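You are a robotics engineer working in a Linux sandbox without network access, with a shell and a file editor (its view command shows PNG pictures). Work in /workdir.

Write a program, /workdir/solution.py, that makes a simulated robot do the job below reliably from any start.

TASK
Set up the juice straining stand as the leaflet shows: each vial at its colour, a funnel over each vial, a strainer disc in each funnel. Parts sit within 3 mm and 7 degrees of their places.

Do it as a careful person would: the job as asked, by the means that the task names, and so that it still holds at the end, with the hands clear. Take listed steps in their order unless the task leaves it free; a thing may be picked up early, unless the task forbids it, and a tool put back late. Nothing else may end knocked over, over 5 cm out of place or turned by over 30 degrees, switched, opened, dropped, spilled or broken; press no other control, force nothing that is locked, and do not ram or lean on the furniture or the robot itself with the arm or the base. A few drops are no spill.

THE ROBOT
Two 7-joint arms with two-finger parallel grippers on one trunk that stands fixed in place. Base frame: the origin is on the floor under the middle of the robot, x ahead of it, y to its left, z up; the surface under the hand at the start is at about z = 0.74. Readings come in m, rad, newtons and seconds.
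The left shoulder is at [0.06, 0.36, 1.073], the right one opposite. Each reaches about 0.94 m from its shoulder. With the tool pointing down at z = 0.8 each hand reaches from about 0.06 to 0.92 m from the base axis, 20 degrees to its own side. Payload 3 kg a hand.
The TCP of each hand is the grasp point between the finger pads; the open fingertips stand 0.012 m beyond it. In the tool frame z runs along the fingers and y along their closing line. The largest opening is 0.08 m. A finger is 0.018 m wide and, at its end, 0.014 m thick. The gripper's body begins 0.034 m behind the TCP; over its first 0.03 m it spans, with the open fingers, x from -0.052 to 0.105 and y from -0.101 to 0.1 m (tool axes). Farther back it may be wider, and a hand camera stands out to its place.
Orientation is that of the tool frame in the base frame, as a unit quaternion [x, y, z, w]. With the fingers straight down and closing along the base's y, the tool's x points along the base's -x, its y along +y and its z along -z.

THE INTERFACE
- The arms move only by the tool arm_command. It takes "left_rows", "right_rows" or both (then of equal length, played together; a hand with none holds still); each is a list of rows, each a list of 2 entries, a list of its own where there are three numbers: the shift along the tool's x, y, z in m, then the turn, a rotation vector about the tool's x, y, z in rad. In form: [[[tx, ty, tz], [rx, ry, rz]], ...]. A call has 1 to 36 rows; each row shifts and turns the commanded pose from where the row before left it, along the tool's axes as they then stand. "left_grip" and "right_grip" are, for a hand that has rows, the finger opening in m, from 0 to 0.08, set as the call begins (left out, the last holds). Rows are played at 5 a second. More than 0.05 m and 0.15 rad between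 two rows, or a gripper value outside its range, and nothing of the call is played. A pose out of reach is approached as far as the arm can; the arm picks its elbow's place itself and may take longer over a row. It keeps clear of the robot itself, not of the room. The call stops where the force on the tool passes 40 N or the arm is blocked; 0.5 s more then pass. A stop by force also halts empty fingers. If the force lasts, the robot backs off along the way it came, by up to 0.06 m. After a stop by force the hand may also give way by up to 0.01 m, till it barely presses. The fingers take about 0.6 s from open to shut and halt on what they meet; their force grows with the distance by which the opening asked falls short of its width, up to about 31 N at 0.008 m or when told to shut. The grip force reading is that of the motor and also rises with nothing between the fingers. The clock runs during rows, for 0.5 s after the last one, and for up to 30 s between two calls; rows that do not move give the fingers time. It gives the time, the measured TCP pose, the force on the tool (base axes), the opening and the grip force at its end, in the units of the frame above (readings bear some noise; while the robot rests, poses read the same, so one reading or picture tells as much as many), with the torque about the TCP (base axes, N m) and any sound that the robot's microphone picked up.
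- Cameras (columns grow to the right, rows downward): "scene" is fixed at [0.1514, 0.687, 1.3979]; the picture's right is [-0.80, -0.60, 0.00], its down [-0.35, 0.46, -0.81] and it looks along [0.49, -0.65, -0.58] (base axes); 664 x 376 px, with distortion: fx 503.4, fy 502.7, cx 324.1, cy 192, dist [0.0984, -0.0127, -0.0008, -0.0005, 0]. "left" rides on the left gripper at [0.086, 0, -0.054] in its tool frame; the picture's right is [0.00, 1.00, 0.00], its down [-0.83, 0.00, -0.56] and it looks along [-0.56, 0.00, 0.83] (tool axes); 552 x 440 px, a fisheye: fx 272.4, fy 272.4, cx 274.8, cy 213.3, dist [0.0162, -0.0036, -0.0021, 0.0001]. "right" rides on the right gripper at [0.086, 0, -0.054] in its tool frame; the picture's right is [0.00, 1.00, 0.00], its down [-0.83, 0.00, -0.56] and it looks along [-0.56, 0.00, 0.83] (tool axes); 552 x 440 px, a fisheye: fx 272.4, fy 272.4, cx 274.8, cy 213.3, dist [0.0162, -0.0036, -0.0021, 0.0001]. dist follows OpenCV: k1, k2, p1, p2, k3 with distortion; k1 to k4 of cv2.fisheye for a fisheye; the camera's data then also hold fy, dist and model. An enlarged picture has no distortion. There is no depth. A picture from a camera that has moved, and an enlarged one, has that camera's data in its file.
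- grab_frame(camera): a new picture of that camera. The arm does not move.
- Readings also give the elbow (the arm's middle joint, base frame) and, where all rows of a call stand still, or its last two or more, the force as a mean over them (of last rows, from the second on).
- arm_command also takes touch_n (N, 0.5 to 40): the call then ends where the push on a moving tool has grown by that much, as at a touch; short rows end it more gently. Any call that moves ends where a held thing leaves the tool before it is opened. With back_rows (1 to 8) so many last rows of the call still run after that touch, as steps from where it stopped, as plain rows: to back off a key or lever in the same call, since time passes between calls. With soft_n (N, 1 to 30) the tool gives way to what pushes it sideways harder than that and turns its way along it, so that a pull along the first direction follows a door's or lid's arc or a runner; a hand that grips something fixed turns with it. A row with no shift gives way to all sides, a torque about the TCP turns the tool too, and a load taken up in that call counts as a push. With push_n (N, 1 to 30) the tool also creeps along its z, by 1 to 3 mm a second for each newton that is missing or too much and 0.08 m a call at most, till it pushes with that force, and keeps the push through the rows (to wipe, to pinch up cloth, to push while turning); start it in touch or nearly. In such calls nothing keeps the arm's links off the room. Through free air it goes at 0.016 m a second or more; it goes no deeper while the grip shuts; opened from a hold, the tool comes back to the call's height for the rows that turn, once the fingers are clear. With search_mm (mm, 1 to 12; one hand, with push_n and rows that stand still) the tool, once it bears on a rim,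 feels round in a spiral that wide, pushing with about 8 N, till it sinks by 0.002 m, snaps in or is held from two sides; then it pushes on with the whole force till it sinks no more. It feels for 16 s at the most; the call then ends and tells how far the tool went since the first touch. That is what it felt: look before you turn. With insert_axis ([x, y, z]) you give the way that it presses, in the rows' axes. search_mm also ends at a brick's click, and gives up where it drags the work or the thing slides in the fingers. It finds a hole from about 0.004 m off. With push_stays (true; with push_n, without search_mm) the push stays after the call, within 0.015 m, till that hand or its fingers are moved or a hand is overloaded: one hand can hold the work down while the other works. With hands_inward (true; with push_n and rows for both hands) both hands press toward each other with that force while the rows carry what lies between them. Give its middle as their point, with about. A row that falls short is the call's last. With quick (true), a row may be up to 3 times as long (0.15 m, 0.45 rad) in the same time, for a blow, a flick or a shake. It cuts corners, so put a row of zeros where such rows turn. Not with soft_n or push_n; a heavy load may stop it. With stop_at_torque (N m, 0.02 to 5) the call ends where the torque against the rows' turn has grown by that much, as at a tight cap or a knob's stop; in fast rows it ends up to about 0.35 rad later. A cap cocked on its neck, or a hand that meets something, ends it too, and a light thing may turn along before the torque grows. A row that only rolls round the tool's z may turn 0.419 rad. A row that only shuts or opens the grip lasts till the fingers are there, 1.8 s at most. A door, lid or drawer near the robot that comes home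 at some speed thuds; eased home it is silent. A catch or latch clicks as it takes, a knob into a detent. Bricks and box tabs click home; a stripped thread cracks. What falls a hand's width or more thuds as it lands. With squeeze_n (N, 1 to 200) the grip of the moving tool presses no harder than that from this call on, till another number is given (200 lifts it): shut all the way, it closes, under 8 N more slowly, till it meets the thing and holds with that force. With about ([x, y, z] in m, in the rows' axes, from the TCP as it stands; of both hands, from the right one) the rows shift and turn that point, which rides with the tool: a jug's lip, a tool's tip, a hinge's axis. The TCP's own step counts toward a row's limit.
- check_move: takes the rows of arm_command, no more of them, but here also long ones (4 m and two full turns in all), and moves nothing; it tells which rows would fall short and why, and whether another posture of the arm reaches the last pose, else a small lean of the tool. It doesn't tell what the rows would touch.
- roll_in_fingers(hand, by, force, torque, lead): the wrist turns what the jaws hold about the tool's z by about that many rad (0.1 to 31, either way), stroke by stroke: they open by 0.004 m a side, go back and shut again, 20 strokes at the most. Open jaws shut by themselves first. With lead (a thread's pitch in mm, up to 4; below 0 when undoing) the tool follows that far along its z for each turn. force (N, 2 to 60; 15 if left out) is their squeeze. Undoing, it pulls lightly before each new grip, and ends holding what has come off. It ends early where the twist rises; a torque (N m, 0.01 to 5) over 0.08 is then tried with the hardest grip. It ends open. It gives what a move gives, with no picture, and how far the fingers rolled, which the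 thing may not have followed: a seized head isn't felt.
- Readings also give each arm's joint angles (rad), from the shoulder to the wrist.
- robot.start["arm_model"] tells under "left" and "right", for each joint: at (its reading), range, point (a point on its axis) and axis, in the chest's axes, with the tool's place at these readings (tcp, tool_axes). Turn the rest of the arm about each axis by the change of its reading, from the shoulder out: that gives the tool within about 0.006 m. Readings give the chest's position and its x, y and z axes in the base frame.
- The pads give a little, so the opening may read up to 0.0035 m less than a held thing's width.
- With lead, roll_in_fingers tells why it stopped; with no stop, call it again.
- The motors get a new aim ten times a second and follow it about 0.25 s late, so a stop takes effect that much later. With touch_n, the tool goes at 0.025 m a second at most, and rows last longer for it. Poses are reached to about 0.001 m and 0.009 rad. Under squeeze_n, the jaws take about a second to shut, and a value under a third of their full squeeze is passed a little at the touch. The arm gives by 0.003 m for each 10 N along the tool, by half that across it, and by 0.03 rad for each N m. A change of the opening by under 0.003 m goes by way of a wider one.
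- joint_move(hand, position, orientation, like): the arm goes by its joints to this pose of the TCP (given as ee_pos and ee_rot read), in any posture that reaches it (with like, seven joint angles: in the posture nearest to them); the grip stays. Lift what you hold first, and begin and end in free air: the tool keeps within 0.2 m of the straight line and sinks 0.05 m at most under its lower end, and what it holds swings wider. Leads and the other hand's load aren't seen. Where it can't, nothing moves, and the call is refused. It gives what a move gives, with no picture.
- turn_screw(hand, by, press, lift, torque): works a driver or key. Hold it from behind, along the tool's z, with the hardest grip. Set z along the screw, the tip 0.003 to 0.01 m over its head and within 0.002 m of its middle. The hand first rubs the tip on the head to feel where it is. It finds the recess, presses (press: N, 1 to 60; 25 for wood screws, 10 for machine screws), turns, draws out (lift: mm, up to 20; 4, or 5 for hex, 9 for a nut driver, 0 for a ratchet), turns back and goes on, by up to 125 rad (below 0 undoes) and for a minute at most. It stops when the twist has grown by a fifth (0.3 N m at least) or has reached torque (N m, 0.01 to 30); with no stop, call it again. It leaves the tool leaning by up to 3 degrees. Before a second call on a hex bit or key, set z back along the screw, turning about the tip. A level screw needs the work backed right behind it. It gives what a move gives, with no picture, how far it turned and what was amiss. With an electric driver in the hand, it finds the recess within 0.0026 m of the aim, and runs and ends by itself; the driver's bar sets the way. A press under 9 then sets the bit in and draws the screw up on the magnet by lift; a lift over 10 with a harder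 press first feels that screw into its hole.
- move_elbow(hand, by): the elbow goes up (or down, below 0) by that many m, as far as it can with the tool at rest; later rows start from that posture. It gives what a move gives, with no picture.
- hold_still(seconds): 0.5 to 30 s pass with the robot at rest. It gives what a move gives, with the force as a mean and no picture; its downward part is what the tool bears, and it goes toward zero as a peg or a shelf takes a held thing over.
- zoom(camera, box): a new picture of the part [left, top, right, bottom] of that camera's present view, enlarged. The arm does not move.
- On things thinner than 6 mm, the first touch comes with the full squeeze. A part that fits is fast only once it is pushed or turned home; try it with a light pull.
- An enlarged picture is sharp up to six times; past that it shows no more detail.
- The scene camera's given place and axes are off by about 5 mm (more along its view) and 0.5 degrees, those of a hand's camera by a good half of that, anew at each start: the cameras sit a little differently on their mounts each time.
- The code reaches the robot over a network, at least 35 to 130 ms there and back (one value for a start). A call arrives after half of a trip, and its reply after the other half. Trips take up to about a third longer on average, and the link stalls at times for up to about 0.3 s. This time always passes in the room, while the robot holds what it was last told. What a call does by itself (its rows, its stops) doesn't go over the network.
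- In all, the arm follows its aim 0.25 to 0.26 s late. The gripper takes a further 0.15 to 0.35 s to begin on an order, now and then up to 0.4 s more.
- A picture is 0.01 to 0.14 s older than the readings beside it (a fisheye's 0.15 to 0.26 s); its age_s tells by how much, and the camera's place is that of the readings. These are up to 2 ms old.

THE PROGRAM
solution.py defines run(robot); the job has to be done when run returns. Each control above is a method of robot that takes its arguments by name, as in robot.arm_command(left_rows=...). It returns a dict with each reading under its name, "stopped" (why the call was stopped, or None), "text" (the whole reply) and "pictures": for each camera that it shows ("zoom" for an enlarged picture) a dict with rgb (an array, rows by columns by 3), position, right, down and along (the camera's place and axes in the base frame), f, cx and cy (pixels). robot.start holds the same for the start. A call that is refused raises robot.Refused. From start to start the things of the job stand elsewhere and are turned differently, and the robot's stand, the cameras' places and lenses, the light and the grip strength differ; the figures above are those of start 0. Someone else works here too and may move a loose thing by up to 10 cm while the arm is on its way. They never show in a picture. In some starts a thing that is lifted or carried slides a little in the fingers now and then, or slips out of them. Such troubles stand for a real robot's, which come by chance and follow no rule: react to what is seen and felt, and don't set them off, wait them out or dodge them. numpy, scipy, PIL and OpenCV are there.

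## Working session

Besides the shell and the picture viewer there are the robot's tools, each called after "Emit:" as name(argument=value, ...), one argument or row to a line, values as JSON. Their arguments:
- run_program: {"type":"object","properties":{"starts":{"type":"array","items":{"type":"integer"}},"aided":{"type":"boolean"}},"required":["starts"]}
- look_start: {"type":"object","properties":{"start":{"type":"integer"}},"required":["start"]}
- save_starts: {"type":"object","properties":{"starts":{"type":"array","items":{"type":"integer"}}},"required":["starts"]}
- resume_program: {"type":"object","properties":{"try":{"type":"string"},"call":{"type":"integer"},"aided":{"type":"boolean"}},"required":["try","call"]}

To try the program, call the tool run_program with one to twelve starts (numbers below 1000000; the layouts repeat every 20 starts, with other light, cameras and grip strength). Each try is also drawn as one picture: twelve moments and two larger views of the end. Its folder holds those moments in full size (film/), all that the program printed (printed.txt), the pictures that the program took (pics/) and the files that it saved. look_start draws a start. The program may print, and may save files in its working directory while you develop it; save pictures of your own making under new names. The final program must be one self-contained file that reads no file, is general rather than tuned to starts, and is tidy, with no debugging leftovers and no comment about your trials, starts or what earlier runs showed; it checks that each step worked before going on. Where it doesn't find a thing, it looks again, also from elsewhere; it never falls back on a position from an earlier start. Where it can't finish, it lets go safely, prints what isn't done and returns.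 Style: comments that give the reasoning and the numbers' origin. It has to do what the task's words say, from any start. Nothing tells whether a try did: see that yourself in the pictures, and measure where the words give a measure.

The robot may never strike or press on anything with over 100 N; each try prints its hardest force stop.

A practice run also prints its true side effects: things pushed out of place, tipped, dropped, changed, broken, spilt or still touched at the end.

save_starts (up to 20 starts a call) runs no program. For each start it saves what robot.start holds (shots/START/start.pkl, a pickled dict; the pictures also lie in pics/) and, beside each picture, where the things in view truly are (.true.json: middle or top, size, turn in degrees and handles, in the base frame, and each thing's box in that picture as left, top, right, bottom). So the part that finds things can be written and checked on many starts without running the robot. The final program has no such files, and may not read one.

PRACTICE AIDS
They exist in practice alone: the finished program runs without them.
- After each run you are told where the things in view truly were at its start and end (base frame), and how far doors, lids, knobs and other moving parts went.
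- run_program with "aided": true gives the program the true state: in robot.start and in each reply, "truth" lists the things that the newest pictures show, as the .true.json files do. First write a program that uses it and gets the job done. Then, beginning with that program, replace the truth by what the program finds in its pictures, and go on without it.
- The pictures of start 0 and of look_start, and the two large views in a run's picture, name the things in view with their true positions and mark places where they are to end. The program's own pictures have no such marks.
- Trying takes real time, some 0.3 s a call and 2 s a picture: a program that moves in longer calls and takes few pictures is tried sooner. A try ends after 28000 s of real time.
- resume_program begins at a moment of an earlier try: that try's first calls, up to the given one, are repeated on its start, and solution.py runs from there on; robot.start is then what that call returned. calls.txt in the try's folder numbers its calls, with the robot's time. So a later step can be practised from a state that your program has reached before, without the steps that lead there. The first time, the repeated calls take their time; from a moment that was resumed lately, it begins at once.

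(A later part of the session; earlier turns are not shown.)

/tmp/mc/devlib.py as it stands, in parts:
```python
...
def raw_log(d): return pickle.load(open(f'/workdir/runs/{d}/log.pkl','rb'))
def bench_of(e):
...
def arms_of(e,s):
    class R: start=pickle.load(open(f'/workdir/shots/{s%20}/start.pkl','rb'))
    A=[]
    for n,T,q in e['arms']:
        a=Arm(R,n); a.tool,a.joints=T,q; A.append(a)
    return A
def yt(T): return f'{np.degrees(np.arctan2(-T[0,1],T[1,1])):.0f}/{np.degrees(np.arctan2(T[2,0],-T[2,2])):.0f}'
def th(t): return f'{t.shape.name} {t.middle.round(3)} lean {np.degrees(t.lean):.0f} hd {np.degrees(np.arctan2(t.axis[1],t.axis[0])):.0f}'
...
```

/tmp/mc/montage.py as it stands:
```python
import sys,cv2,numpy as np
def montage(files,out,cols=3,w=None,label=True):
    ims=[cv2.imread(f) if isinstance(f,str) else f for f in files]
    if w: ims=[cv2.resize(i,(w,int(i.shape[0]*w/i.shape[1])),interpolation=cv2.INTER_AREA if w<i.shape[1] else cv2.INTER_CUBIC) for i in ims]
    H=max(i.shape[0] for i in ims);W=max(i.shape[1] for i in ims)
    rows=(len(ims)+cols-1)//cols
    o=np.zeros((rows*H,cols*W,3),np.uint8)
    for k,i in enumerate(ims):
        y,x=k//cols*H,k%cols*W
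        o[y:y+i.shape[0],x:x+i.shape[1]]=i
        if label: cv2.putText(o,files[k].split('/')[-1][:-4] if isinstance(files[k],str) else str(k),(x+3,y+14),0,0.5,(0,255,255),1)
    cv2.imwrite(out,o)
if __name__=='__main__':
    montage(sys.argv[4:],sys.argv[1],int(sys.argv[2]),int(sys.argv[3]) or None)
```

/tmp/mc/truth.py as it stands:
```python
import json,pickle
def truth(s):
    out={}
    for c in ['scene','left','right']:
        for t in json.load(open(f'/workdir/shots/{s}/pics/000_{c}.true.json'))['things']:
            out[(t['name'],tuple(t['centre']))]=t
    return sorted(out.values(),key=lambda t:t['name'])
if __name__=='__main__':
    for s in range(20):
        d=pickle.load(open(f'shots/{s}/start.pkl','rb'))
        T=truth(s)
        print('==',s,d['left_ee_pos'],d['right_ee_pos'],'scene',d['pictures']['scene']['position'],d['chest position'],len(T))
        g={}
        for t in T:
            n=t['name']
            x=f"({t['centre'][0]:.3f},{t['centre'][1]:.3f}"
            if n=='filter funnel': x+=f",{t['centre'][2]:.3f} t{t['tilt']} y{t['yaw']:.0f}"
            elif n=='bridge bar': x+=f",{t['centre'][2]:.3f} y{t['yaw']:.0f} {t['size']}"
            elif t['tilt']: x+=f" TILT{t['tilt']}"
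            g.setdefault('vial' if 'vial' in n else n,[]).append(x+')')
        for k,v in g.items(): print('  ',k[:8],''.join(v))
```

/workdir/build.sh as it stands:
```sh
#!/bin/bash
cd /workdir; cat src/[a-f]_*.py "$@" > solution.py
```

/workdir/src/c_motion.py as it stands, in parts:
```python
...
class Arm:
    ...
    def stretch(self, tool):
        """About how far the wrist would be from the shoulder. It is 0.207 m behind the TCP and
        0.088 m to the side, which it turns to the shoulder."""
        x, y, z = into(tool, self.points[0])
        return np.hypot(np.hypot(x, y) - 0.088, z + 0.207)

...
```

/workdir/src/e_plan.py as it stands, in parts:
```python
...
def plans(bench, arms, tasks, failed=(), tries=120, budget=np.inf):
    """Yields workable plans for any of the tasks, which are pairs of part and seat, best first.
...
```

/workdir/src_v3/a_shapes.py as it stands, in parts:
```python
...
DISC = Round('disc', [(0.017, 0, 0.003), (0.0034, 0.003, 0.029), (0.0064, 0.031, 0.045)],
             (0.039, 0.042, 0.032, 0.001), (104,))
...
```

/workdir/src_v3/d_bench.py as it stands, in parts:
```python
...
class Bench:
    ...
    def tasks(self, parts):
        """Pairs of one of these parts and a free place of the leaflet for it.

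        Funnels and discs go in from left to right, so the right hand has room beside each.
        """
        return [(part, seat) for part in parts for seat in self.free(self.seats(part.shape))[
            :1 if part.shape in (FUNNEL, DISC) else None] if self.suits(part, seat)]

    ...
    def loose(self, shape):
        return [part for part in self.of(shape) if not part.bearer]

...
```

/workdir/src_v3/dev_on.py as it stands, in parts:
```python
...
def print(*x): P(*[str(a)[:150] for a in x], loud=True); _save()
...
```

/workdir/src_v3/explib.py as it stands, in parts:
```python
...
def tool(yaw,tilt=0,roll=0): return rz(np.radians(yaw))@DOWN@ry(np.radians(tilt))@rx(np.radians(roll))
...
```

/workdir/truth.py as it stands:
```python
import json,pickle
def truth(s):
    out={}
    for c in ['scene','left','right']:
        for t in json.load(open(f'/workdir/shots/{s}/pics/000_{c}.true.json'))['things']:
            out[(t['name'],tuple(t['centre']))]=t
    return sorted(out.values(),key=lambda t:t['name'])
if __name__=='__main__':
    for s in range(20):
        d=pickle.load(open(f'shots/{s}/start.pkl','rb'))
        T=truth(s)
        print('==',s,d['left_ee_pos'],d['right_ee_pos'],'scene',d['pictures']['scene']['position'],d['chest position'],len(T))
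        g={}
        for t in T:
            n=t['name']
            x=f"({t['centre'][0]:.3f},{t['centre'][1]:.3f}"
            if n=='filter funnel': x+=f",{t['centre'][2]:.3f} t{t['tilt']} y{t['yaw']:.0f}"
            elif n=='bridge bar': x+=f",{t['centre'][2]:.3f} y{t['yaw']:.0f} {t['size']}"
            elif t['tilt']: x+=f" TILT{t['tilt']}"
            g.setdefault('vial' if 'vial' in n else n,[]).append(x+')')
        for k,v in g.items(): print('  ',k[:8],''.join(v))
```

```bash
cd /workdir; cat src/f_job.py
```

```text
# ---------------------------------------------------------------------------------------------
# The job

# The first views, as x and y from the base's middle, yaw and tilt; y and yaw are mirrored for
# the right hand. This close to the base the hand stays in front of the leaflet.
SURVEY = ((0, 0.16, -70, 10), (-0.06, 0.04, 0, 20), (-0.06, 0.36, 0, 25), (0.04, 0.38, 0, 0),
          (0.03, 0.25, 70, 10))


class Job:
    def __init__(self, robot):
        self.robot, self.bench = robot, Bench()
        self.arms = [Arm(robot, 'left'), Arm(robot, 'right')]
        self.arm = None  # the arm at work; the other one rests
        self.hold = None  # how it holds a part, while it does
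        self.scene = None  # where the last part was handled
        self.failed = []  # tool poses at which a pick failed
        self.refuted = []  # guesses that a close look has ruled out

    def room(self):
        return Room(self.bench, self.bench.things, lenient=True)

    # Getting about with an empty hand

    def travel(self, arm, target):
        """Goes there over everything that may stand on the table; False if there is no way."""
        room, hand = self.room(), hand_solid(arm.width)
        routed = room.gap(hand, target) >= ROOMY and room.route(
            arm, arm.joints, arm.tool, target, hand, floor=TABLE + 0.14)
        if routed:
            self.use(arm)
            if arm.can_follow(routed[0]):
                arm.follow(routed[0])
                return True
        return False

    def park(self):
        arm = self.arm
        if arm:
            rest = arm.rest(self.bench.wall)
            if not self.travel(arm, rest):
                # A move by the joints may sink by 0.05 m, and still has to pass over the parts.
                arm.follow(glide(arm.tool, pose(arm.tool[:3, :3], (*arm.tool[:2, 3], LOOKOUT + 0.05))))
                arm.take_posture(rest, arm.home)
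            self.tidy_posture()
        self.arm = None

    def use(self, arm):
        if arm is not self.arm:
            self.park()
            self.arm = arm

    def tidy_posture(self):
        """The elbow drifts from move to move, and would in time reach the wall or a joint's stop."""
        arm = self.arm
        if arm and arm.better_posture() is not None:
            clear = pose(arm.tool[:3, :3], (*arm.tool[:2, 3], LOOKOUT + 0.01))
            if arm.tool[2, 3] > LOOKOUT or self.travel(arm, clear):
                if (joints := arm.better_posture()) is not None:
                    arm.take_posture(arm.tool, joints)

    # Looking

    def survey(self):
        """Finds the base, takes views all round it and sets the cameras right on its outline."""
        bench = self.bench
        views = [View(self.robot.start['pictures'][arm.name], arm.mount, arm.width)
                 for arm in self.arms]
        lookouts = [(arm, x) for x in (0.45, 0.65) for arm in self.arms]
        while not (base := find_base(views, (0.25, -0.4), (0.95, 0.4))):  # all within reach
            if not lookouts:
                raise Trouble('the base is not to be seen')
            arm, x = lookouts.pop(0)
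            arm.follow(glide(arm.tool, pose(tool_turn(0, 15), (x, 0.2 * arm.side, 1.06)), 0.04))
            views.append(arm.look())
        bench.base, bench.origin, (x, y, _) = base, base.middle, base.middle
        left, right = self.arms
        right.follow(glide(right.tool, right.rest(bench.wall), 0.04), OPEN)
        for arm in (left, right):
            self.use(arm)
            for dx, dy, yaw, tilt in SURVEY:
                target = pose(tool_turn(arm.side * yaw, tilt),
                              (max(x + dx, 0.4), y + arm.side * dy, LOOKOUT))
                arm.follow(glide(arm.tool, target, 0.04), OPEN)
                views.append(arm.look())
            fit(base, STANDING, [view for view in views if view.mount is arm.mount],
                reaches=(8, 6, 4, 3, 2, 2), mount=arm.mount)
        bench.read_labels(views)
        return views

    def look_at(self, spot, count, heading=0.0):
        """Up to so many views of the spot: along the heading, against it, then from the sides."""
        views = []
        self.tidy_posture()
        for bearing in np.degrees(heading) + np.array([0, 180, 90, -90, 45, -45]):
            # From 0.24 m up the fingertips stay over all parts; 0.14 m aside shows their flanks.
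            eye = spot + turn(np.radians(bearing) * UP) @ (-0.14, 0, 0.24)
            arms = sorted(self.arms, key=lambda arm: arm is not self.arm)
            # A hand that cannot face the spot has it in view with the camera straight down.
            for arm, (veer, tilt) in product(arms, ((0, 4), (50, 15), (-50, 15), (100, 34),
                                                    (-100, 34))):
                rotation = tool_turn(bearing + veer, tilt)
                target = pose(rotation, eye - rotation @ CAMERA[:3, 3])
                if np.isfinite(strain(arm, target)) and self.travel(arm, target):
                    views.append(arm.look())
                    break
            if len(views) == count:
                break
        return views

    def examine(self, guess):
        """Looks at a guess from close by and from several sides; takes in what it finds there."""
        bench = self.bench
        views = self.look_at(guess.middle, 3, np.arctan2(guess.axis[1], guess.axis[0]))
        part, score = bench.identify(guess, views) if len(views) > 1 else (guess, 0)
        if score > FOUND:
            part.settle()
            bench.admit(part, views)
        if part not in bench.parts:
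            self.refuted.append(guess)
        return views

    def find_parts(self, views):
        """Takes in what plainly stands upright, then examines the best guesses for the rest."""
        bench = self.bench
        bench.find_upright(views)
        for on_table in (True, False):
            # What fell is more likely near where it was handled: 0.1 m weighs like 0.02 of match.
            ranked = sorted(bench.suspects(views, on_table), key=lambda pair: -pair[1] + (
                0 if self.scene is None else 0.2 * np.linalg.norm(pair[0].middle - self.scene)))
            refuted = len(self.refuted)
            for guess, score in ranked:
                new = all(np.linalg.norm(guess.middle - other.middle) > 0.025
                          for other in self.refuted + bench.parts)
                if (new and score > THERE and guess.shape in bench.lacking()
                        and len(self.refuted) < refuted + 3):
                    views += self.examine(guess)

    def take_stock(self, views):
        """Looks where the last part was handled and, while things are lacking, ever more widely."""
        bench, self.refuted = self.bench, []
        tour = [bench.base.middle + (dx, dy, 0) for dy in (-0.38, 0, 0.38) for dx in (-0.06, 0.16)]
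        first = [] if self.scene is None else [np.r_[self.scene[:2], TABLE + 0.02]]
        tour.sort(key=lambda place: sum(np.linalg.norm(place - spot) for spot in first))
        for places, count in ((first, 3), (tour[:2], 2), (tour[2:], 2)):
            for place in places:
                views += self.look_at(place, count)
            if views:
                bench.find_fixtures(views)
                bench.review(views, 0.4)
                self.find_parts(views)
                if bench.complete():
                    if self.scene is None:
                        bench.at_first = Search(views, [copy(thing) for thing in bench.things])
                    return

    def inspect(self):
        """Looks along the whole stand and checks that every part is still in its place."""
        bench = self.bench
        views = [view for y in (-0.09, 0.09)
                 for view in self.look_at(apply(bench.base.at, np.array([0, y, 0.04])), 1)]
        bench.refit(bench.base, views)
        gone = bench.review(views, 0.4)
        if gone:
            self.scene = gone[0].middle
            raise Trouble(f'a {gone[0].shape.name} is not where it was')

    # Handling one part

    def choose(self, tasks):
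        """The best plan that the robot agrees to, or None."""
        self.tidy_posture()
        for plan in islice(plans(self.bench, self.arms, tasks, self.failed), 12):
            self.use(plan.arm)
            if plan.arm.can_follow(plan.path):
                return plan
        return None

    def reach(self, arm, part, approach, opening, planned):
        """Takes a last look at the part, then lowers the fingers to the planned pose beside it."""
        self.scene, before = part.middle, Thing(part.shape, part.at)
        arm.follow(approach, opening)
        gone = self.bench.review([arm.look()], 0.3)
        if gone or np.linalg.norm(part.middle - before.middle) > 0.006:
            self.scene = gone[0].middle if gone else self.scene
            raise Trouble(f'a {(gone or [part])[0].shape.name} is not where it was')
        target = part.at @ np.linalg.inv(before.at) @ planned
        self.failed.append(target)  # till it has worked
        arm.follow(glide(arm.tool, withdrawn(target, 0.035)))
        arm.feel(target, 0.005, 6)
        self.bench.forget(part)  # from here on it may have moved
        if not arm.is_at(target, 0.005, 0.05):
            raise Trouble(f'the fingers met something on their way down to the {part.shape.name}')
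        return target

    def push(self, part):
        """Pushes a part to where the hand has room, and finds it again. False if there is no way."""
        self.tidy_posture()
        for arm, approach, start, end in islice(pushes(self.bench, self.arms, part, self.failed), 12):
            self.use(arm)
            if arm.can_follow(approach + glide(approach[-1], start) + glide(start, end)):
                stroke = (end - start)[:3, 3]
                start = self.reach(arm, part, approach, 0, start)
                arm.feel(shifted(start, stroke), 0.004, 6)  # the bar, the heaviest, weighs 2.4 N
                self.scene = part.middle + (arm.tool - start)[:3, 3]
                arm.follow(glide(arm.tool, shifted(arm.tool, -0.004 * unit(stroke))))
                self.let_go()
                self.take_stock([])
                return True
        return False

    def pick(self, plan):
        arm, hold = plan.arm, plan.hold
        target = self.reach(arm, hold.part, plan.approach, hold.opening, plan.pick)
        arm.grip(0)
        # The pads centre the part between them; along them it stays where it stood.
        offset = into(arm.tool, target[:3, 3]) * [1, 0, 1]
        hold.local = hold.local @ pose(position=-offset)
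        self.hold = hold
        self.check_grip()
        if plan.draw.any():
            arm.follow(glide(arm.tool, shifted(arm.tool, plan.draw), 0.004))
        self.failed.pop()

    def holding(self):
        """The pads give by up to 3.5 mm, so the opening reads that much less than the part."""
        return self.hold is not None and -0.0045 < self.arm.width - self.hold.width < 0.003

    def check_grip(self):
        if not self.holding():
            raise Trouble(f'the fingers do not hold the {self.hold.part.shape.name}')

    def way_to(self, seat):
        arm, hold, room = self.arm, self.hold, self.room()
        return hold.carry(room, arm, arm.joints, arm.tool, seat, hold.deliveries(room, seat))

    def carry(self, seat):
        path = self.way_to(seat)
        if not path:
            raise Trouble(f'there is no free way for the {self.hold.part.shape.name}')
        try:
            self.arm.follow(path)
        finally:
            self.scene = self.arm.tool[:3, 3]
        self.check_grip()

    def measure_held(self, view):
        """Where the part is in the fingers. It may have slid along the pads or swung between them."""
        hold, axes = self.hold, view.tool[:3, :3]
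        play = freedom((0.004, 0.0004, 0.006), (0.015, 0.2, 0.015), axes)
        tried = []
        for slides, swings in ((((0, 0), (0, 0.008), (0, -0.008), (0, 0.016)), (0, -9, 9)),
                               (product((-0.007, 0, 0.007), (-0.008, 0, 0.008, 0.016, 0.024)),
                                range(-36, 37, 9))):
            for (across, along), swing in product(slides, swings):
                rotation = turn([0, np.radians(swing), 0])
                slip = pose(rotation, (across, 0, along) + PAD_MIDDLE * (UP - rotation[:, 2]))
                guess = Thing(hold.part.shape, view.tool @ slip @ np.linalg.inv(hold.local))
                fit(guess, play, [view], reaches=(12, 8, 5, 3, 2, 2))
                tried.append((match(guess, [view])[0], guess))
            score, best = max(tried, key=lambda pair: pair[0])
            if score > 0.55:
                break
        if score < 0.3:
            raise Trouble(f'the {hold.part.shape.name} is not to be seen in the fingers')
        hold.part.at, hold.local = best.at, np.linalg.inv(best.at) @ view.tool

    def aim(self, seat):
        """Looks at the held part and its seat in one picture, so that the camera's errors cancel.

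        Returns the tool pose, in the terms of the arm's readings, that puts the part in the seat.
        """
        arm, part, bench = self.arm, self.hold.part, self.bench
        view = arm.look()
        self.measure_held(view)
        if bench.refit(seat.bearer, [view], [part]) is False:
            self.scene = seat.at[:3, 3]
            raise Trouble(f'the {seat.bearer.shape.name} is not where it was')
        return seat.straighten(part) @ np.linalg.inv(part.at) @ arm.tool

    def insert(self, seat, target):
        """Lowers the part by touch. True if it comes to rest at the seat's depth."""
        arm, play = self.arm, 0.002 if seat.depth else 0.005  # the table has no rim to catch on

        def high():
            self.check_grip()
            return arm.tool[2, 3] - target[2, 3] > play

        above, below = shifted(target, (seat.depth + 2 * play) * UP), shifted(target, -2 * play * UP)
        arm.feel(above, 0.004, 4)
        if not arm.is_at(above, 0.004, 0.05):
            return False
        arm.settle(above)
        # The arm stops 0.25 s late; rows of 1.5 mm keep that to 2 mm, or some 6 N. A part that
        # rubs on the wall of its hole needs the firmer push; one on the rim needs the search.
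        for force in (3, 6):
            if high():
                arm.feel(below, 0.0015, force)
        if high() and seat.depth and seat.shape is not BAR:
            arm.command([STILL] * 5, push_n=6, search_mm=3, insert_axis=(-arm.tool[2, :3]).tolist())
        return not high() and arm.tool[2, 3] > target[2, 3] - play and arm.is_at(target, 0.006, 0.1)

    def centre(self, seat):
        """Each seat leaves about 1 mm of play, which would add up; this takes it out before letting go.

        The height of a seated part is known, so one picture tells its place to about 0.3 mm.
        """
        arm, part, bench = self.arm, self.hold.part, self.bench
        view = arm.look()
        bench.refit(bench.base, [view])
        bench.refit(seat.bearer, [view])
        if bench.refit(part, [view]):
            # Half way between the middle of what bears it and the base's own hole below.
            y = min((*VIAL_HOLES, *PILLAR_HOLES),
                    key=lambda hole: abs(hole - into(bench.base.at, part.middle)[1]))
            goal = (seat.at[:3, 3] + apply(bench.base.at, np.array([0, y, 0]))) / 2
            offset = np.clip(goal - part.at[:3, 3], -0.0025, 0.0025)
            arm.settle(shifted(arm.tool, (*offset[:2], 0.0007)))  # just off its seat, to slide freely

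    def place(self, seat):
        arm, hold, bench = self.arm, self.hold, self.bench
        self.carry(seat)
        for _ in range(5):
            target = self.aim(seat)
            hover = shifted(target, (seat.depth + HOVER) * UP)
            roomy = self.room().gap(hand_solid(hold.opening), target) > TIGHT
            if not roomy or not arm.is_at(hover, 0.02, 0.1):  # the part has slipped by much
                self.carry(seat)
            elif self.insert(seat, target):
                break
            else:
                arm.follow(glide(arm.tool, shifted(arm.tool, (hover - arm.tool)[2, 3] * UP), 0.008))
        else:
            raise Trouble(f'the {hold.part.shape.name} does not go into its place')
        part = hold.part
        part.at = target @ np.linalg.inv(hold.local)
        part.at = seat.straighten(part)
        bench.parts.append(part)
        bench.note_seat(part)
        if part.bearer:
            self.centre(seat)
        self.let_go()
        view = arm.look()
        bench.refit(seat.bearer, [view])
        there = bench.refit(part, [view])
        tell_ends(part, [view], bench.without(part))
        if there is False or part.bearer and not seat.holds(part):
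            bench.forget(part)
            raise Trouble(f'the {part.shape.name} did not stay in its place')

    def let_go(self):
        """Opens the fingers a little and draws the hand up."""
        arm = self.arm
        if self.hold:
            arm.grip(min(OPEN, max(arm.width, self.hold.width) + 2 * FINGER_GAP))
        self.hold = None
        if arm.tool[2, 3] < LOOKOUT - 0.02:
            arm.follow(glide(arm.tool, withdrawn(arm.tool, 0.045), 0.012))

    def move(self, tasks):
        """Carries out one of the tasks. False if there is no plan for any."""
        plan = self.choose(tasks) if tasks else None
        if plan:
            self.pick(plan)
            self.place(plan.seat)
        return plan is not None

    # The order of work

    def set_aside(self, part):
        """Moves the part to where it can go on from: upright, or else laid down in a better way."""
        bench = self.bench
        if can_be_picked(Room(bench, bench.without(part)), self.arms, part):
            for lying in (False, True) if part.lean > LYING and part.shape.leans else (False,):
                seats = stepping_stones(bench, self.arms, part, lying)
                while some := list(islice(seats, 8)):  # it takes long to work them all out
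                    if self.move([(part, seat) for seat in some]):
                        return True
        return False

    def clear_the_way(self, step):
        """Moves aside a part of a later step that the stand would hem in; False if there is none."""
        bench = self.bench
        for shape in STEPS[STEPS.index(step) + 1:]:
            for part in bench.loose(shape):
                if bench.base.distance(part.cloud).min() < 0.11 and not part.vetted:
                    part.vetted, later = True, bench.as_built_up_to(part)
                    plan = next(plans(later, self.arms, [(part, later.seats(shape)[0])], tries=30),
                                None)
                    if (not plan or plan.gap < 0.006) and self.set_aside(part):
                        return True
        return False

    def advance(self, step):
        """Puts one part of this step in its place, or moves one to where that will be possible."""
        bench = self.bench
        loose = bench.loose(step)
        # Lying parts need a slanted hand at the stand, so they go first, while there is room.
        for parts in ([part for part in loose if part.lean > LYING],
                      [part for part in loose if part.lean <= LYING]):
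            if self.move(bench.tasks(parts)) or any(map(self.set_aside, parts)):
                return
        if not any(map(self.push, loose)):
            raise Trouble(f'there is no way to get a {step.name} to its place')

    def free_hand(self):
        """Sets down what the hand still holds, if need be right where it is, and lets go."""
        arm, hold = self.arm, self.hold
        arm.read(self.robot.hold_still(seconds=1))  # what fell comes to rest meanwhile
        if self.holding() and not hold.stuck:
            part, hold.stuck = hold.part, True  # should this fail as well, there is no third try
            part.at = arm.tool @ np.linalg.inv(hold.local)
            for lying in (False, True) if part.shape.leans else (False,):
                if seat := next(filter(self.way_to, self.bench.spare_seats(part, lying)), None):
                    self.place(seat)
                    return
        if hold and arm.width > 0.003:
            arm.feel(pose(arm.tool[:3, :3], (*arm.tool[:2, 3], TABLE + 0.012)), 0.003, 3)
        self.let_go()

    def undone(self):
        return [shape for shape in STEPS if len(self.bench.placed(shape)) < NEEDED[shape]]

    def work(self):
        bench = self.bench
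        views, unsure, setbacks = self.survey(), True, 0
        for _ in range(80):  # 18 parts, and ample room for second tries
            try:
                if unsure:
                    self.free_hand()
                    self.take_stock(views if self.scene is None else [])
                    unsure = False
                if not self.undone():
                    self.inspect()
                    return
                step = self.undone()[0]
                if not bench.loose(step):
                    raise Trouble(f'a {step.name} is not to be found')
                if not self.clear_the_way(step):
                    self.advance(step)
                setbacks = 0
            except (Trouble, self.robot.Refused) as trouble:
                unsure, setbacks = True, setbacks + 1
                if setbacks == 6:  # in a row, with no part moved between them
                    raise
                print(f'Taking stock: {trouble}.')

    def finish(self):
        if self.hold:
            self.hold.stuck = True
            self.free_hand()
        self.park()


def run(robot):
    job = Job(robot)
    for stage in (job.work, job.finish):
        try:
            stage()
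        except (Trouble, robot.Refused) as trouble:
            print(f'Stopped: {trouble}.')
    for shape in job.undone():
        print(f'Not done: {NEEDED[shape] - len(job.bench.placed(shape))} x {shape.name}.')
    if not job.undone():
        print('The stand is set up.')
```

```bash
cd /workdir; cat src/dev_on.py src/dev_drop.py devlib.py; cat t36.py t32.py t25.py
```

```text
import pickle as _pk, time as _time, sys as _sys, builtins as _bi
np.set_printoptions(precision=4, suppress=True, linewidth=220)
_LOG = []; _T = [0]; _JOB = []; _M = [None]; _F = open('dbg.txt', 'w'); _T0 = _time.time()
def P(*x, loud=False):
    _bi.print(f'{_T[0]:6.1f}', *x, file=_F, flush=True)
    if loud: _bi.print(f'{_T[0]:.0f}', *x, flush=True)
def print(*x): P(*[str(a)[:150] for a in x], loud=True); _save()
def _yt(T): return f'{np.degrees(np.arctan2(-T[0,1],T[1,1])):.0f}/{np.degrees(np.arctan2(T[2,0],-T[2,2])):.0f}'
def _mm(v): return '(' + ' '.join(f'{x*1e3:.1f}' for x in v) + ')'
def _th(t): return f'{t.shape.name} {t.middle.round(3)} lean {np.degrees(t.lean):.0f} hd {np.degrees(np.arctan2(t.axis[1],t.axis[0])):.0f}'
def _save(): _pk.dump([dict(e, mount=e['mount'].error) for e in _LOG], open('log.pkl', 'wb'))
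def _wrap(cls, name):
    def deco(f):
        old = getattr(cls, name); setattr(cls, name, lambda *a, **k: f(old, *a, **k)); return f
    return deco
@_wrap(Arm, 'read')
def _(old, self, reply): old(self, reply); _T[0] = reply['time_s']; self.reply = reply
@_wrap(Job, '__init__')
def _(old, self, robot): old(self, robot); _JOB.append(self)
@_wrap(View, '__init__')
def _(old, self, picture, mount, opening):
    old(self, picture, mount, opening); self.n = len(_LOG); j = _JOB[0]
    _LOG.append(dict(pic=dict(picture), opening=opening, mount=mount, t=_T[0], hues=list(j.bench.label_hues), arm=j.arm and j.arm.name,
        arms=[(a.name, a.tool.copy(), a.joints.copy()) for a in j.arms],
        things=[(t.shape.name, t.at.copy(), t.hue, t.bearer is not None) for t in j.bench.things], held=[(j.hold.part.shape.name, j.hold.local.copy())] if j.hold else []))
_match = match
def match(*a, **k): _M[0] = _match(*a, **k); return _M[0]
@_wrap(Bench, 'refit')
def _(old, self, thing, views, *a, **k):
    m = thing.middle; r = old(self, thing, views, *a, **k)
    if thing in self.things and (r is False or _M[0][0] < .5 and r or np.linalg.norm(thing.middle - m) > .002):
        P('refit', _th(thing), _mm(thing.middle - m), f'sc {_M[0][0]:.2f} sh {_M[0][1]:.2f}', r, [v.n for v in views][-6:], 'placed' if thing.bearer else '')
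    return r
@_wrap(Bench, 'admit')
def _(old, self, part, views):
    old(self, part, views); P('admit', _th(part), part in self.parts, '' if part.hue is None else f'hue {np.degrees(part.hue):.0f}', 'placed' if part.bearer else '')
@_wrap(Bench, 'suspects')
def _(old, self, views, *a):
    t = _time.time(); r = old(self, views, *a)
    if self.lacking(): P('suspects', a, f'{_time.time()-t:.0f}s views', [v.n for v in views], *[f'\n         {_th(g)} {s:.2f}' for g, s in r])
    return r
@_wrap(Bench, 'identify')
def _(old, self, guess, views):
    t = _time.time(); r = old(self, guess, views); P('identify', _th(guess), '->', _th(r[0]), f'{r[1]:.2f}', [v.n for v in views], f'{_time.time()-t:.0f}s', loud=True); return r
@_wrap(Job, 'find_parts')
def _(old, self, views):
    old(self, views); b = self.bench
    P('found; lack', [s.name for s in b.lacking()], 'base', b.base.middle, 'rack', bool(b.rack), 'leaflet', bool(b.leaflet), f'real {_time.time()-_T0:.0f}'); _save()
@_wrap(Job, 'choose')
def _(old, self, tasks):
    t = _time.time(); plan = old(self, tasks)
    if plan: P('plan', _th(plan.hold.part), plan.arm.name, f'gap {plan.gap*1e3:.0f} {_yt(plan.pick)}>{_yt(plan.path[-1])} to', plan.seat.at[:3, 3].round(3), 'draw', _mm(plan.draw), f'{_time.time()-t:.0f}s')
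    else: P('no plan for', [_th(p) for p in {p for p, _ in tasks}], f'{_time.time()-t:.0f}s')
    return plan
@_wrap(Arm, 'can_follow')
def _(old, self, path):
    r = old(self, path)
    if not r: P('  refused', self.name, path[-1][:3, 3].round(3), _yt(path[-1]))
    return r
@_wrap(Arm, 'feel')
def _(old, self, target, step, force):
    r = old(self, target, step, force)
    P('  feel', force, _mm(self.tool[:3, 3] - target[:3, 3]), f'{angle_between(self.tool,target)*1e3:.0f}mr F', r[self.name + '_wrist_force'], 'w', self.width, (r['stopped'] or '')[:30]); return r
@_wrap(Arm, 'command')
def _(old, self, rows, grip=None, **k):
    r = old(self, rows, grip, **k)
    if 'search_mm' in k: P('  spiral', (r['stopped'] or '')[:200], loud=False)
    elif r['stopped'] and 'touch_n' not in k: P('  STOP', self.name, self.tool[:3, 3].round(3), r['stopped'][:200], self.joints, r[self.name + '_elbow'], 'F', r[self.name + '_wrist_force'])
    if 'sound' in r and r['sound']: P('  sound', r['sound'])
    return r
@_wrap(Job, 'measure_held')
def _(old, self, view):
    local = self.hold.local; old(self, view); d = np.linalg.inv(self.hold.local) @ local
    P('  held', f'view {view.n} sc {_match(self.hold.part,[view])[0]:.2f} slip', _mm(d[:3, 3]), np.degrees(Rotation.from_matrix(d[:3, :3]).as_rotvec()).round(1), 'w', self.arm.width)
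@_wrap(Job, 'place')
def _(old, self, seat):
    part = self.hold.part; old(self, seat); P('placed', part.shape.name, _mm(part.at[:3, 3] - seat.at[:3, 3]), 'view', len(_LOG) - 1)
@_wrap(Job, 'centre')
def _(old, self, seat):
    t = self.arm.tool; old(self, seat); b = self.bench; part = self.hold.part
    P('  centre', f'sc {_M[0][0]:.2f} sh {_M[0][1]:.2f} part-seat', _mm((part.at - seat.at)[:3, 3]), 'in base', _mm(into(b.base.at, part.at[:3, 3])), 'moved', _mm((self.arm.tool - t)[:3, 3]), 'base', b.base.middle)
@_wrap(Job, 'push')
def _(old, self, part):
    P('push?', _th(part)); t = _time.time(); r = old(self, part); P('push', _th(part), r, loud=True); return r
@_wrap(Job, 'reach')
def _(old, self, arm, part, approach, opening, planned):
    if opening == 0: P('  push start', arm.name, planned[:3, 3].round(3), _yt(planned))
    return old(self, arm, part, approach, opening, planned)
@_wrap(Job, 'set_aside')
def _(old, self, part):
    P('aside?', _th(part)); s = _th(part); r = old(self, part); P('aside', s, '->', _th(part), r, loud=True); return r
_tell = tell_ends
def tell_ends(part, views, others):
    a = part.axis; _tell(part, views, others)
    if a @ part.axis < 0: P('flipped', _th(part), loud=True)
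_run = run
def run(robot):
    try: _run(robot)
    finally: P('end', f'real {_time.time()-_T0:.0f}', loud=True); _save()


# practice only: opens the fingers during a carry, to exercise the recovery
_RNG = []
@_wrap(Job, 'carry')
def _(old, self, seat):
    if not _RNG: _RNG.append(np.random.default_rng(int(abs(self.bench.base.middle[0]) * 1e7) % 100000))
    rng = _RNG[0]; part = self.hold.part; self.drops = getattr(self, 'drops', 0)
    if self.drops < 5 and rng.random() < {VIAL: .3, PILLAR: .4, BAR: .5, FUNNEL: .3, DISC: .25}[part.shape] and (path := self.way_to(seat)):
        self.drops += 1; k = int(rng.uniform(.15, .95) * len(path)); arm = self.arm
        arm.follow(path[:k + 1]); P('DROP', part.shape.name, 'at', (arm.tool @ np.linalg.inv(self.hold.local))[:3, 3].round(3), loud=True)
        arm.command(rows_along(arm.tool, path[k + 1:k + 4]) + [STILL], min(.08, arm.width + .008)); arm.grip(0)
        self.scene = arm.tool[:3, 3]; self.check_grip()
    old(self, seat)
import pickle,glob,time,sys,os
from solution import *
from truth import truth
from montage import montage
np.set_printoptions(precision=3,suppress=True,linewidth=200)
def survey_log(s):
    f=sorted(glob.glob(f'/workdir/runs/*_start{s}/log.pkl'),key=lambda f:(os.path.getsize(f)>2e7,f))[0]
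    log=pickle.load(open(f,'rb')); m={'left':Mount(),'right':Mount()}
    return [View(p,m[h],0.08) for h,p in log],m
def draw(v,things,k=2):
    im=cv2.resize(np.clip(v.rgb[...,::-1]*(150/np.percentile(v.rgb,80)),0,255).astype(np.uint8),None,fx=k,fy=k,interpolation=cv2.INTER_CUBIC)
    for t in things:
        p,_,_=v.visible_outline(t,things)
        c={'vial':(0,255,0),'pillar':(255,255,0),'funnel':(0,0,255),'disc':(255,0,255)}.get(t.shape.name,(0,255,255))
        for x,y in (v.project(p)+.5)*k-.5: cv2.circle(im,(int(round(x)),int(round(y))),0 if k<3 else 1,c,-1)
    return im
NAME={'pillar':'pillar','bridge bar':'bar','filter funnel':'funnel','strainer disc':'disc'}
def true_things(s):
    return [(NAME.get(t['name'],'vial'),np.array(t['centre']),t) for t in truth(s%20)]
SH={x.name:x for x in (BASE,RACK,LEAFLET,BAR,VIAL,PILLAR,FUNNEL,DISC)}
def load_bench(s):
    L,hues,m=pickle.load(open(f'/workdir/benches/bench{s%20}.pkl','rb')); B=Bench(); B.label_hues=hues
    for n,at,hue in L:
        t=Thing(SH[n],at); t.hue=hue
        if n in('base','rack','leaflet'): setattr(B,n,t)
        else: B.parts.append(t)
    B.origin=B.base.middle
    return B,m
def crop(v,things,P,half=.05,size=240):
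    c=v.project(np.array(P,float)); h=int(v.focus*half/np.linalg.norm(P-v.eye)); k=max(1,round(size/2/h))
    im=draw(v,things,k); im=cv2.copyMakeBorder(im,h*k,h*k,h*k,h*k,0); x,y=(np.clip(c,0,[551,439])*k).astype(int)
    return cv2.resize(im[y:y+2*h*k,x:x+2*h*k],(size,size),interpolation=cv2.INTER_AREA)
def run_log(d):
    """views of a full run (new format), with the entries"""
    log=pickle.load(open(f'/workdir/runs/{d}/log.pkl','rb')); V=[]
    for i,e in enumerate(log):
        m=Mount(); m.error=e['mount']
        v=View(e['pic'],m,e['opening']); v.n=i; v.e=e; V.append(v)
    return V
def things_of(e):
    T=[]
    for n,at,hue,placed in e['things']:
        t=Thing(SH[n],at); t.hue=hue; t.placed=placed; T.append(t)
    return T
def raw_log(d): return pickle.load(open(f'/workdir/runs/{d}/log.pkl','rb'))
def bench_of(e):
    B=Bench(); B.label_hues=e['hues']
    for t in things_of(e):
        if t.shape.name in('base','rack','leaflet'): setattr(B,t.shape.name,t)
        else: B.parts.append(t)
    B.origin=B.base.middle
    for sh in STEPS:
        for p in B.of(sh):
            if p.placed: B.note_seat(p)
    return B
def arms_of(e,s):
    class R: start=pickle.load(open(f'/workdir/shots/{s%20}/start.pkl','rb'))
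    A=[]
    for n,T,q in e['arms']:
        a=Arm(R,n); a.tool,a.joints=T,q; A.append(a)
    return A
def yt(T): return f'{np.degrees(np.arctan2(-T[0,1],T[1,1])):.0f}/{np.degrees(np.arctan2(T[2,0],-T[2,2])):.0f}'
def th(t): return f'{t.shape.name} {t.middle.round(3)} lean {np.degrees(t.lean):.0f} hd {np.degrees(np.arctan2(t.axis[1],t.axis[0])):.0f}'
def view_of(e):
    m=Mount(); m.error=e['mount']; return View(e['pic'],m,e['opening'])
def topdown(B,extra=(),k=1500,c=None,half=.3):
    c=B.base.middle if c is None else c; n=int(2*half*k); im=np.full((n,n,3),255,np.uint8)
    for t in list(B.things)+list(extra):
        P=t.cloud if hasattr(t,'cloud') else t; col={'vial':(0,160,0),'pillar':(160,160,0),'funnel':(0,0,255),'disc':(255,0,255)}.get(t.shape.name if hasattr(t,'cloud') else '',(120,120,120) if hasattr(t,'cloud') else (255,0,0))
        for x,y,z in P: cv2.circle(im,(int((half-(y-c[1]))*k),int((half-(x-c[0]))*k)),1,col,-1)
    return im
from devlib import *
L=raw_log('015_start65'); ims=[]
for i,P in ((59,(.518,.308,.754)),(60,(.518,.308,.754)),(61,(.518,.308,.754)),(69,(.537,.052,.775)),(70,(.537,.052,.775)),(71,(.537,.052,.775)),(74,(.56,.407,.754)),(75,(.56,.407,.754)),(77,(.559,.05,.8)),(78,(.559,.05,.8))):
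    ims.append(crop(view_of(L[i]),[],np.array(P),.05,250)[...,::-1])
montage(ims,'view/a.png',5,250)
for i,J in ((62,(59,60,61)),(72,(69,70,71)),(75,(74,)),(75,(75,)),(79,(78,)),(79,(77,))):
    B=bench_of(L[i]); g=[p for p in B.of(VIAL) if abs(np.degrees(p.hue)-108)<20][0]; fl=Thing(VIAL,g.at@pose(DOWNWARD,.062*UP))
    print(J,th(g),[(round(float(openness(g,[view_of(L[j])],B.without(g))),2),round(float(openness(fl,[view_of(L[j])],B.without(g))),2)) for j in J])
from devlib import *
import re
for d in sys.argv[1:]:
    L=raw_log(d); o=d
    for m in re.finditer(r'placed vial .* view (\d+)',open(f'runs/{d}/dbg.txt').read()):
        i=int(m.group(1)); e=L[i]; v=view_of(e); B=bench_of(e); p=B.parts[-1]
        o+=f' {np.degrees(p.hue):.0f}:{openness(p,[v],B.without(p)):.2f}'
    e=next(e for e in L if len(e['things'])==21); B=bench_of(e); V=[view_of(x) for x in L[:12]]
    o+=' | survey '+' '.join(f'{openness(p,best_views(p,V,B.without(p)),B.without(p)):.2f}' for p in B.of(VIAL))
    print(o,flush=True)
from mc import *
# dry run of the whole job on the planner alone
def dry(s):
    B,_=load_bench(s); A=arms_for(s,B,-1); o=[]; t0=time.time(); vet=set()
    def go(P,tag):
        for a in A:
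            if a is not P.arm and distance(a.tool,a.rest(B.wall))>.01:
                T=a.rest(B.wall); a.joints=a.foresee(a.home,glide(a.home_tool,T,.05))[0]; a.tool=T
        p=P.hold.part; a=P.arm; T=P.path[-1]; q=a.foresee(a.joints,P.path)
        a.tool,a.joints=T,q[0]
        if (j:=a.better_posture()) is not None: a.joints=j
        p.at=P.seat.at; B.note_seat(p)
        if tag or P.gap<.006 or abs(P.pick[2,2])<.9: o.append(f'{tag}{p.shape.name} {yt(P.pick)}>{yt(T)} g{P.gap*1e3:.0f}')
    def aside(p):
        if can_be_picked(Room(B,B.without(p)),A,p):
            for ly in (False,True) if p.lean>LYING else (False,):
                S=stepping_stones(B,A,p,ly)
                if P:=next(plans(B,A,[(p,x) for x in S]),None): go(P,'LAY ' if ly else 'ASIDE '); return True
    for step in STEPS:
        while B.loose(step):
            for sh in STEPS[STEPS.index(step)+1:]:
                for p in B.loose(sh):
                    if B.base.distance(p.cloud).min()<.11 and not p.vetted:
                        p.vetted=True; L=B.as_built_up_to(p); P=next(plans(L,A,[(p,L.seats(sh)[0])],tries=30),None)
                        if (not P or P.gap<.006) and not aside(p):
                            o.append(f'STUCK {sh.name} {bool(P)}')
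            for parts in ([p for p in B.loose(step) if p.lean>LYING],[p for p in B.loose(step) if p.lean<=LYING]):
                if parts and (P:=next(plans(B,A,B.tasks(parts)),None)): go(P,''); break
                if any(map(aside,parts)): break
            else:
                p=B.loose(step)[0]
                if len(o)<9 and (x:=next(pushes(B,A,p,[]),None)):
                    d=(x[3]-x[2])[:3,3]; o.append(f'PUSH {x[0].name} {yt(x[2])} {d}'); p.at=shifted(p.at,d-.005*unit(d)); continue
                o.append(f'FAIL {step.name}'); return o,time.time()-t0
    return o,time.time()-t0
for s in map(int,sys.argv[1:]):
    o,t=dry(s); print(s,f'{t:.0f}s',' | '.join(o),flush=True)
```

```bash
cd /workdir; cat mc.py; grep -v "^ *[0-9.]*   feel\|held view\|centre sc" runs/015_start61/dbg.txt | cut -c1-210 | tail -70
```

```text
from devlib import *
def arms_for(s,B,side):
    class R: start=pickle.load(open(f'/workdir/shots/{s%20}/start.pkl','rb'))
    A=[Arm(R,'left'),Arm(R,'right')]
    for a in A:
        T=a.rest(B.wall) if a.side!=side else pose(DOWNWARD,(max(B.base.middle[0]-.05,.42),B.base.middle[1]+.1*side,.95))
        a.joints=a.foresee(a.home,glide(a.home_tool,T,.05))[0]; a.tool=T
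    return A
def scene(seed,shape):
    rng=np.random.default_rng(seed); s=int(rng.integers(20)); B,_=load_bench(s)
    for sh in STEPS[:STEPS.index(shape)+1]:
        n=NEEDED[sh] if sh is not shape else int(rng.integers(NEEDED[sh]))
        for _ in range(n):
            T=B.tasks(B.loose(sh)); T.sort(key=lambda t:-t[0].lean.round(0)); p,seat=T[0 if T[0][0].lean>.3 else rng.integers(len(T))]; p.at=seat.at; B.note_seat(p)
    part=B.loose(shape)[0]; src=part.middle; dst=B.tasks([part])[0][1].at[:3,3]; B.parts.remove(part)
    for p in B.loose(BAR):
        if abs(into(B.base.at,p.middle)[0])<.125: p.at=B.base.at@pose(position=(-.14,0,-.009))
    while True:
        u=rng.uniform(0,1.3); P=src+min(u,1)*(dst-src)+rng.normal(0,.06,3)
        lean=rng.choice({VIAL:[90]*19+[180],PILLAR:[90],FUNNEL:[58]*5+[90]*4+[180],DISC:[104]}[shape])
        part.put(turn(rng.uniform(0,7)*UP)@turn([0,np.radians(lean),0]),P); part.at=shifted(part.at,(TABLE-part.cloud[:,2].min())*UP)
        if B.base.distance(np.r_[part.middle[:2],.75][None])[0]<-.005: part.at=shifted(part.at,.0212*UP)
        if min(t.distance(part.cloud).min() for t in B.things)>0 and part.cloud[:,0].min()>B.area[0][0]+.01: break
    B.parts.append(part)
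    return s,B,part,arms_for(s,B,1 if shape in(VIAL,PILLAR) else -1)
def rescue(B,A,part):
    if P:=next(plans(B,A,B.tasks([part])),None): return 'direct',P
    for lying in (False,True):
        seats=list(stepping_stones(B,A,part,lying)) if can_be_picked(Room(B,B.without(part)),A,part) else []
        if P:=next(plans(B,A,[(part,x) for x in seats]),None): return ('lay' if lying else 'spare'),P
    if P:=next(pushes(B,A,part,[]),None): return 'push',P
    return f'NONE seats {len(seats)}',None
if __name__=='__main__':
    shape=SH[sys.argv[1]]
    for seed in range(int(sys.argv[2]),int(sys.argv[3])):
        s,B,part,A=scene(seed,shape); t=time.time(); r,P=rescue(B,A,part)
        o='' if P is None else f'{P[0].name} {yt(P[2])} {(P[3]-P[2])[:2,3]}' if r=='push' else f'{P.arm.name} {yt(P.pick)}>{yt(P.path[-1])} g{P.gap*1e3:.0f}'
        print(seed,f'L{s}',len(B.placed(shape)),into(B.base.at,part.middle),th(part).split('lean')[1],r,o,f'{time.time()-t:.0f}s',flush=True)
 578.4 suspects (False,) 72s views [59, 60, 61] 
         funnel [ 0.409 -0.119  0.853] lean 63 hd 90 0.53 
         funnel [ 0.229 -0.303  0.77 ] lean 46 hd 180 0.42 
         funnel [ 0.392 -0.337  0.786] lean 112 hd -179 0.40 
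         funnel [ 0.404 -0.173  0.8  ] lean 61 hd -89 0.34
 627.2 identify funnel [ 0.409 -0.119  0.853] lean 63 hd 90 -> funnel [ 0.409 -0.119  0.853] lean 62 hd 90 0.57 [62, 63, 64] 39s
 627.2 admit funnel [ 0.409 -0.119  0.853] lean 62 hd 90 True  
 627.2 found; lack [] base [0.4095 0.0005 0.761 ] rack True leaflet True real 1617
 627.2 plan funnel [ 0.409 -0.119  0.853] lean 62 hd 90 right gap 12 90/38>90/-24 to [0.409 0.113 0.808] draw (0.0 0.0 8.0) 10s
 668.8 refit funnel [0.409 0.116 0.836] lean 0 hd 62 (0.0 2.5 0.0) sc 0.43 sh 0.76 True [67] placed
 673.3 refit funnel [0.409 0.112 0.836] lean 0 hd 61 (0.5 -2.8 -0.0) sc 0.67 sh 0.92 True [68] placed
 673.3 placed funnel (0.5 -0.3 0.0) view 68
 677.8 plan funnel [ 0.41  -0.319  0.778] lean 0 hd 17 right gap 12 90/0>90/0 to [0.409 0.057 0.808] draw (0.0 0.0 0.0) 14s
 687.4 refit funnel [ 0.521 -0.352  0.768] lean 0 hd -170 (1.2 2.2 0.0) sc 0.70 sh 0.85 True [69] 
 716.7 placed funnel (0.2 0.5 0.0) view 72
 716.7 plan funnel [ 0.599 -0.333  0.768] lean 0 hd -119 right gap 12 75/-10>75/-10 to [ 0.409 -0.     0.808] draw (0.0 0.0 0.0) 8s
 730.4 Taking stock: the fingers met something on their way down to the funnel.
 754.4 refit leaflet [ 0.568 -0.039  0.743] lean 61 hd 168 (2.1 4.5 -0.0) sc 0.63 sh 0.42 True [74, 75, 76] 
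 754.4 admit funnel [ 0.597 -0.334  0.768] lean 0 hd -94 True  
 754.4 found; lack [] base [0.4093 0.0014 0.761 ] rack True leaflet True real 1804
 754.4 plan funnel [ 0.597 -0.334  0.768] lean 0 hd -94 right gap 12 45/-10>60/-10 to [0.409 0.001 0.808] draw (0.0 0.0 0.0) 13s
 790.1 refit funnel [0.41  0.    0.836] lean 0 hd 60 (0.7 1.0 0.0) sc 0.50 sh 0.82 True [79] placed
 797.2 placed funnel (-0.8 0.0 0.0) view 80
 797.2 plan funnel [ 0.52  -0.352  0.768] lean 0 hd -114 right gap 11 0/-0>60/0 to [ 0.409 -0.056  0.808] draw (0.0 0.0 0.0) 6s
 826.4 refit funnel [ 0.411 -0.056  0.836] lean 0 hd 55 (1.3 1.8 0.0) sc 0.60 sh 0.90 True [83] placed
 830.8 refit funnel [ 0.409 -0.057  0.836] lean 0 hd 54 (-1.5 -2.2 0.0) sc 0.72 sh 1.00 True [84] placed
 830.8 placed funnel (-0.1 -0.4 0.0) view 84
 830.8 plan funnel [ 0.391 -0.426  0.768] lean 0 hd 20 right gap 10 60/10>60/10 to [ 0.409 -0.112  0.808] draw (0.0 0.0 0.0) 3s
 868.4 placed funnel (-0.5 1.1 0.0) view 88
 879.2 plan disc [ 0.351 -0.229  0.763] lean 0 hd 5 left gap 12 15/0>15/0 to [0.41  0.112 0.84 ] draw (0.0 0.0 0.0) 16s
 888.6 refit disc [ 0.305 -0.309  0.763] lean 0 hd 75 (0.4 -2.1 -0.0) sc 0.78 sh 1.00 True [89] 
 916.6 placed disc (-0.4 1.2 -0.0) view 92
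 916.6 plan disc [ 0.305 -0.309  0.763] lean 0 hd 75 left gap 12 15/0>15/0 to [0.409 0.056 0.84 ] draw (0.0 0.0 0.0) 9s
 926.4 refit disc [ 0.328 -0.394  0.763] lean 0 hd 54 (1.3 -2.5 -0.0) sc 0.74 sh 1.00 True [93] 
 926.4 refit disc [ 0.27  -0.399  0.762] lean 0 hd 56 (0.9 -2.2 0.0) sc 0.78 sh 1.00 True [93] 
 926.4 refit disc [ 0.245 -0.307  0.763] lean 0 hd -50 (0.8 -1.9 -0.0) sc 0.77 sh 1.00 True [93] 
 963.2   spiral 
 970.0 placed disc (0.1 0.1 -0.0) view 96
 970.0   refused left [ 0.408 -0.001  0.93 ] 15/0
 970.0   refused left [ 0.408 -0.001  0.93 ] 0/0
 970.0 plan disc [ 0.245 -0.307  0.763] lean 0 hd -50 left gap 12 -15/0>-15/0 to [ 0.408 -0.001  0.84 ] draw (0.0 0.0 0.0) 14s
1003.5   spiral stopped in row 5 (left hand): it sank and bears again, or is held from two sides; the commanded pose is now the measured one
1003.5 refit disc [ 0.41  -0.001  0.862] lean 0 hd 57 (3.4 -1.4 0.0) sc 0.59 sh 0.24 True [99] placed
1010.2 Taking stock: the disc did not stay in its place.
1032.5 refit leaflet [ 0.566 -0.042  0.743] lean 60 hd 168 (-1.6 -2.7 0.0) sc 0.74 sh 0.43 True [101, 102, 103] 
1032.5 admit disc [0.406 0.    0.862] lean 0 hd 61 True  placed
1032.5 found; lack [] base [ 0.4088 -0.      0.761 ] rack True leaflet True real 2288
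1032.5   refused left [ 0.408 -0.057  0.93 ] -75/-10
1032.5   refused left [ 0.408 -0.057  0.93 ] -60/-10
1032.5   refused left [ 0.409 -0.057  0.93 ] -90/-10
1032.5   refused left [ 0.408 -0.057  0.93 ] -45/-10
1032.5   refused left [ 0.409 -0.057  0.93 ] -105/-10
1032.5   refused left [ 0.409 -0.057  0.93 ] -120/-10
1032.5   refused left [ 0.408 -0.057  0.93 ] -45/-20
1032.5   refused left [ 0.408 -0.057  0.93 ] -30/-10
1032.5   refused left [ 0.408 -0.056  0.93 ] -60/-20
1032.5   refused left [ 0.409 -0.057  0.93 ] 45/10
1032.5   refused left [ 0.408 -0.056  0.93 ] -60/-20
1032.5   refused left [ 0.409 -0.056  0.93 ] 60/20
1032.5 no plan for ['disc [ 0.328 -0.394  0.763] lean 0 hd 54', 'disc [ 0.27  -0.4    0.762] lean 0 hd 54'] 51s
1032.5 aside? disc [ 0.328 -0.394  0.763] lean 0 hd 54
1032.5   refused left [ 0.268 -0.179  0.803] -45/-20
1032.5 plan disc [ 0.328 -0.394  0.763] lean 0 hd 54 left gap 12 -75/-20>-60/-20 to [ 0.269 -0.18   0.74 ] draw (0.0 0.0 0.0) 28s
1077.2 Taking stock: the left hand did not arrive: None.
1079.6 Taking stock: the left hand did not arrive: None.
1083.0 Taking stock: it found no way there; nothing moved.
1084.9 Taking stock: it found no way there; nothing moved.
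1086.7 Stopped: it found no way there; nothing moved.
1101.3 Not done: 2 x disc.
1101.3 end real 2427
```

```bash
cd /workdir; ls runs/015_start61; grep -n -i "check_move" runs/015_start61/calls.txt | tail -5 | cut -c1-600
```

```text
calls.txt
dbg.txt
film
film.png
log.pkl
pics
printed.txt
solution.py
495:495 1045.0 s check_move
496:496 1045.2 s check_move
497:497 1069.4 s check_move
498:498 1070.1 s check_move
506:506 1087.1 s check_move
```

```bash
cd /workdir; export OMP_NUM_THREADS=1 OPENBLAS_NUM_THREADS=1; cp -r src src_v4; ./build.sh; cat > t37.py <<'EOF'
from devlib import *
L=raw_log('015_start61'); e=L[103]; B=bench_of(L[104]); A=arms_of(e,61)
print([th(p) for p in B.loose(DISC)], B.wall)
for a in A: print(a.name,a.tool[:3,3],a.joints)
for p in B.loose(DISC):
    for arms in (A[1:],):
        t=time.time()
        for P in islice(plans(B,arms,B.tasks([p])),3): print(th(p),P.arm.name,yt(P.pick),yt(P.path[-1]),round(P.cost,2),round(P.arm.stretch(P.pick),3),f'{time.time()-t:.0f}s')
        print('done',f'{time.time()-t:.0f}s')
EOF
python t37.py
```

```text
Traceback (most recent call last):
  File "/workdir/t37.py", line 2, in <module>
    L=raw_log('015_start61'); e=L[103]; B=bench_of(L[104]); A=arms_of(e,61)
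                                                   ~^^^^^
IndexError: list index out of range
```

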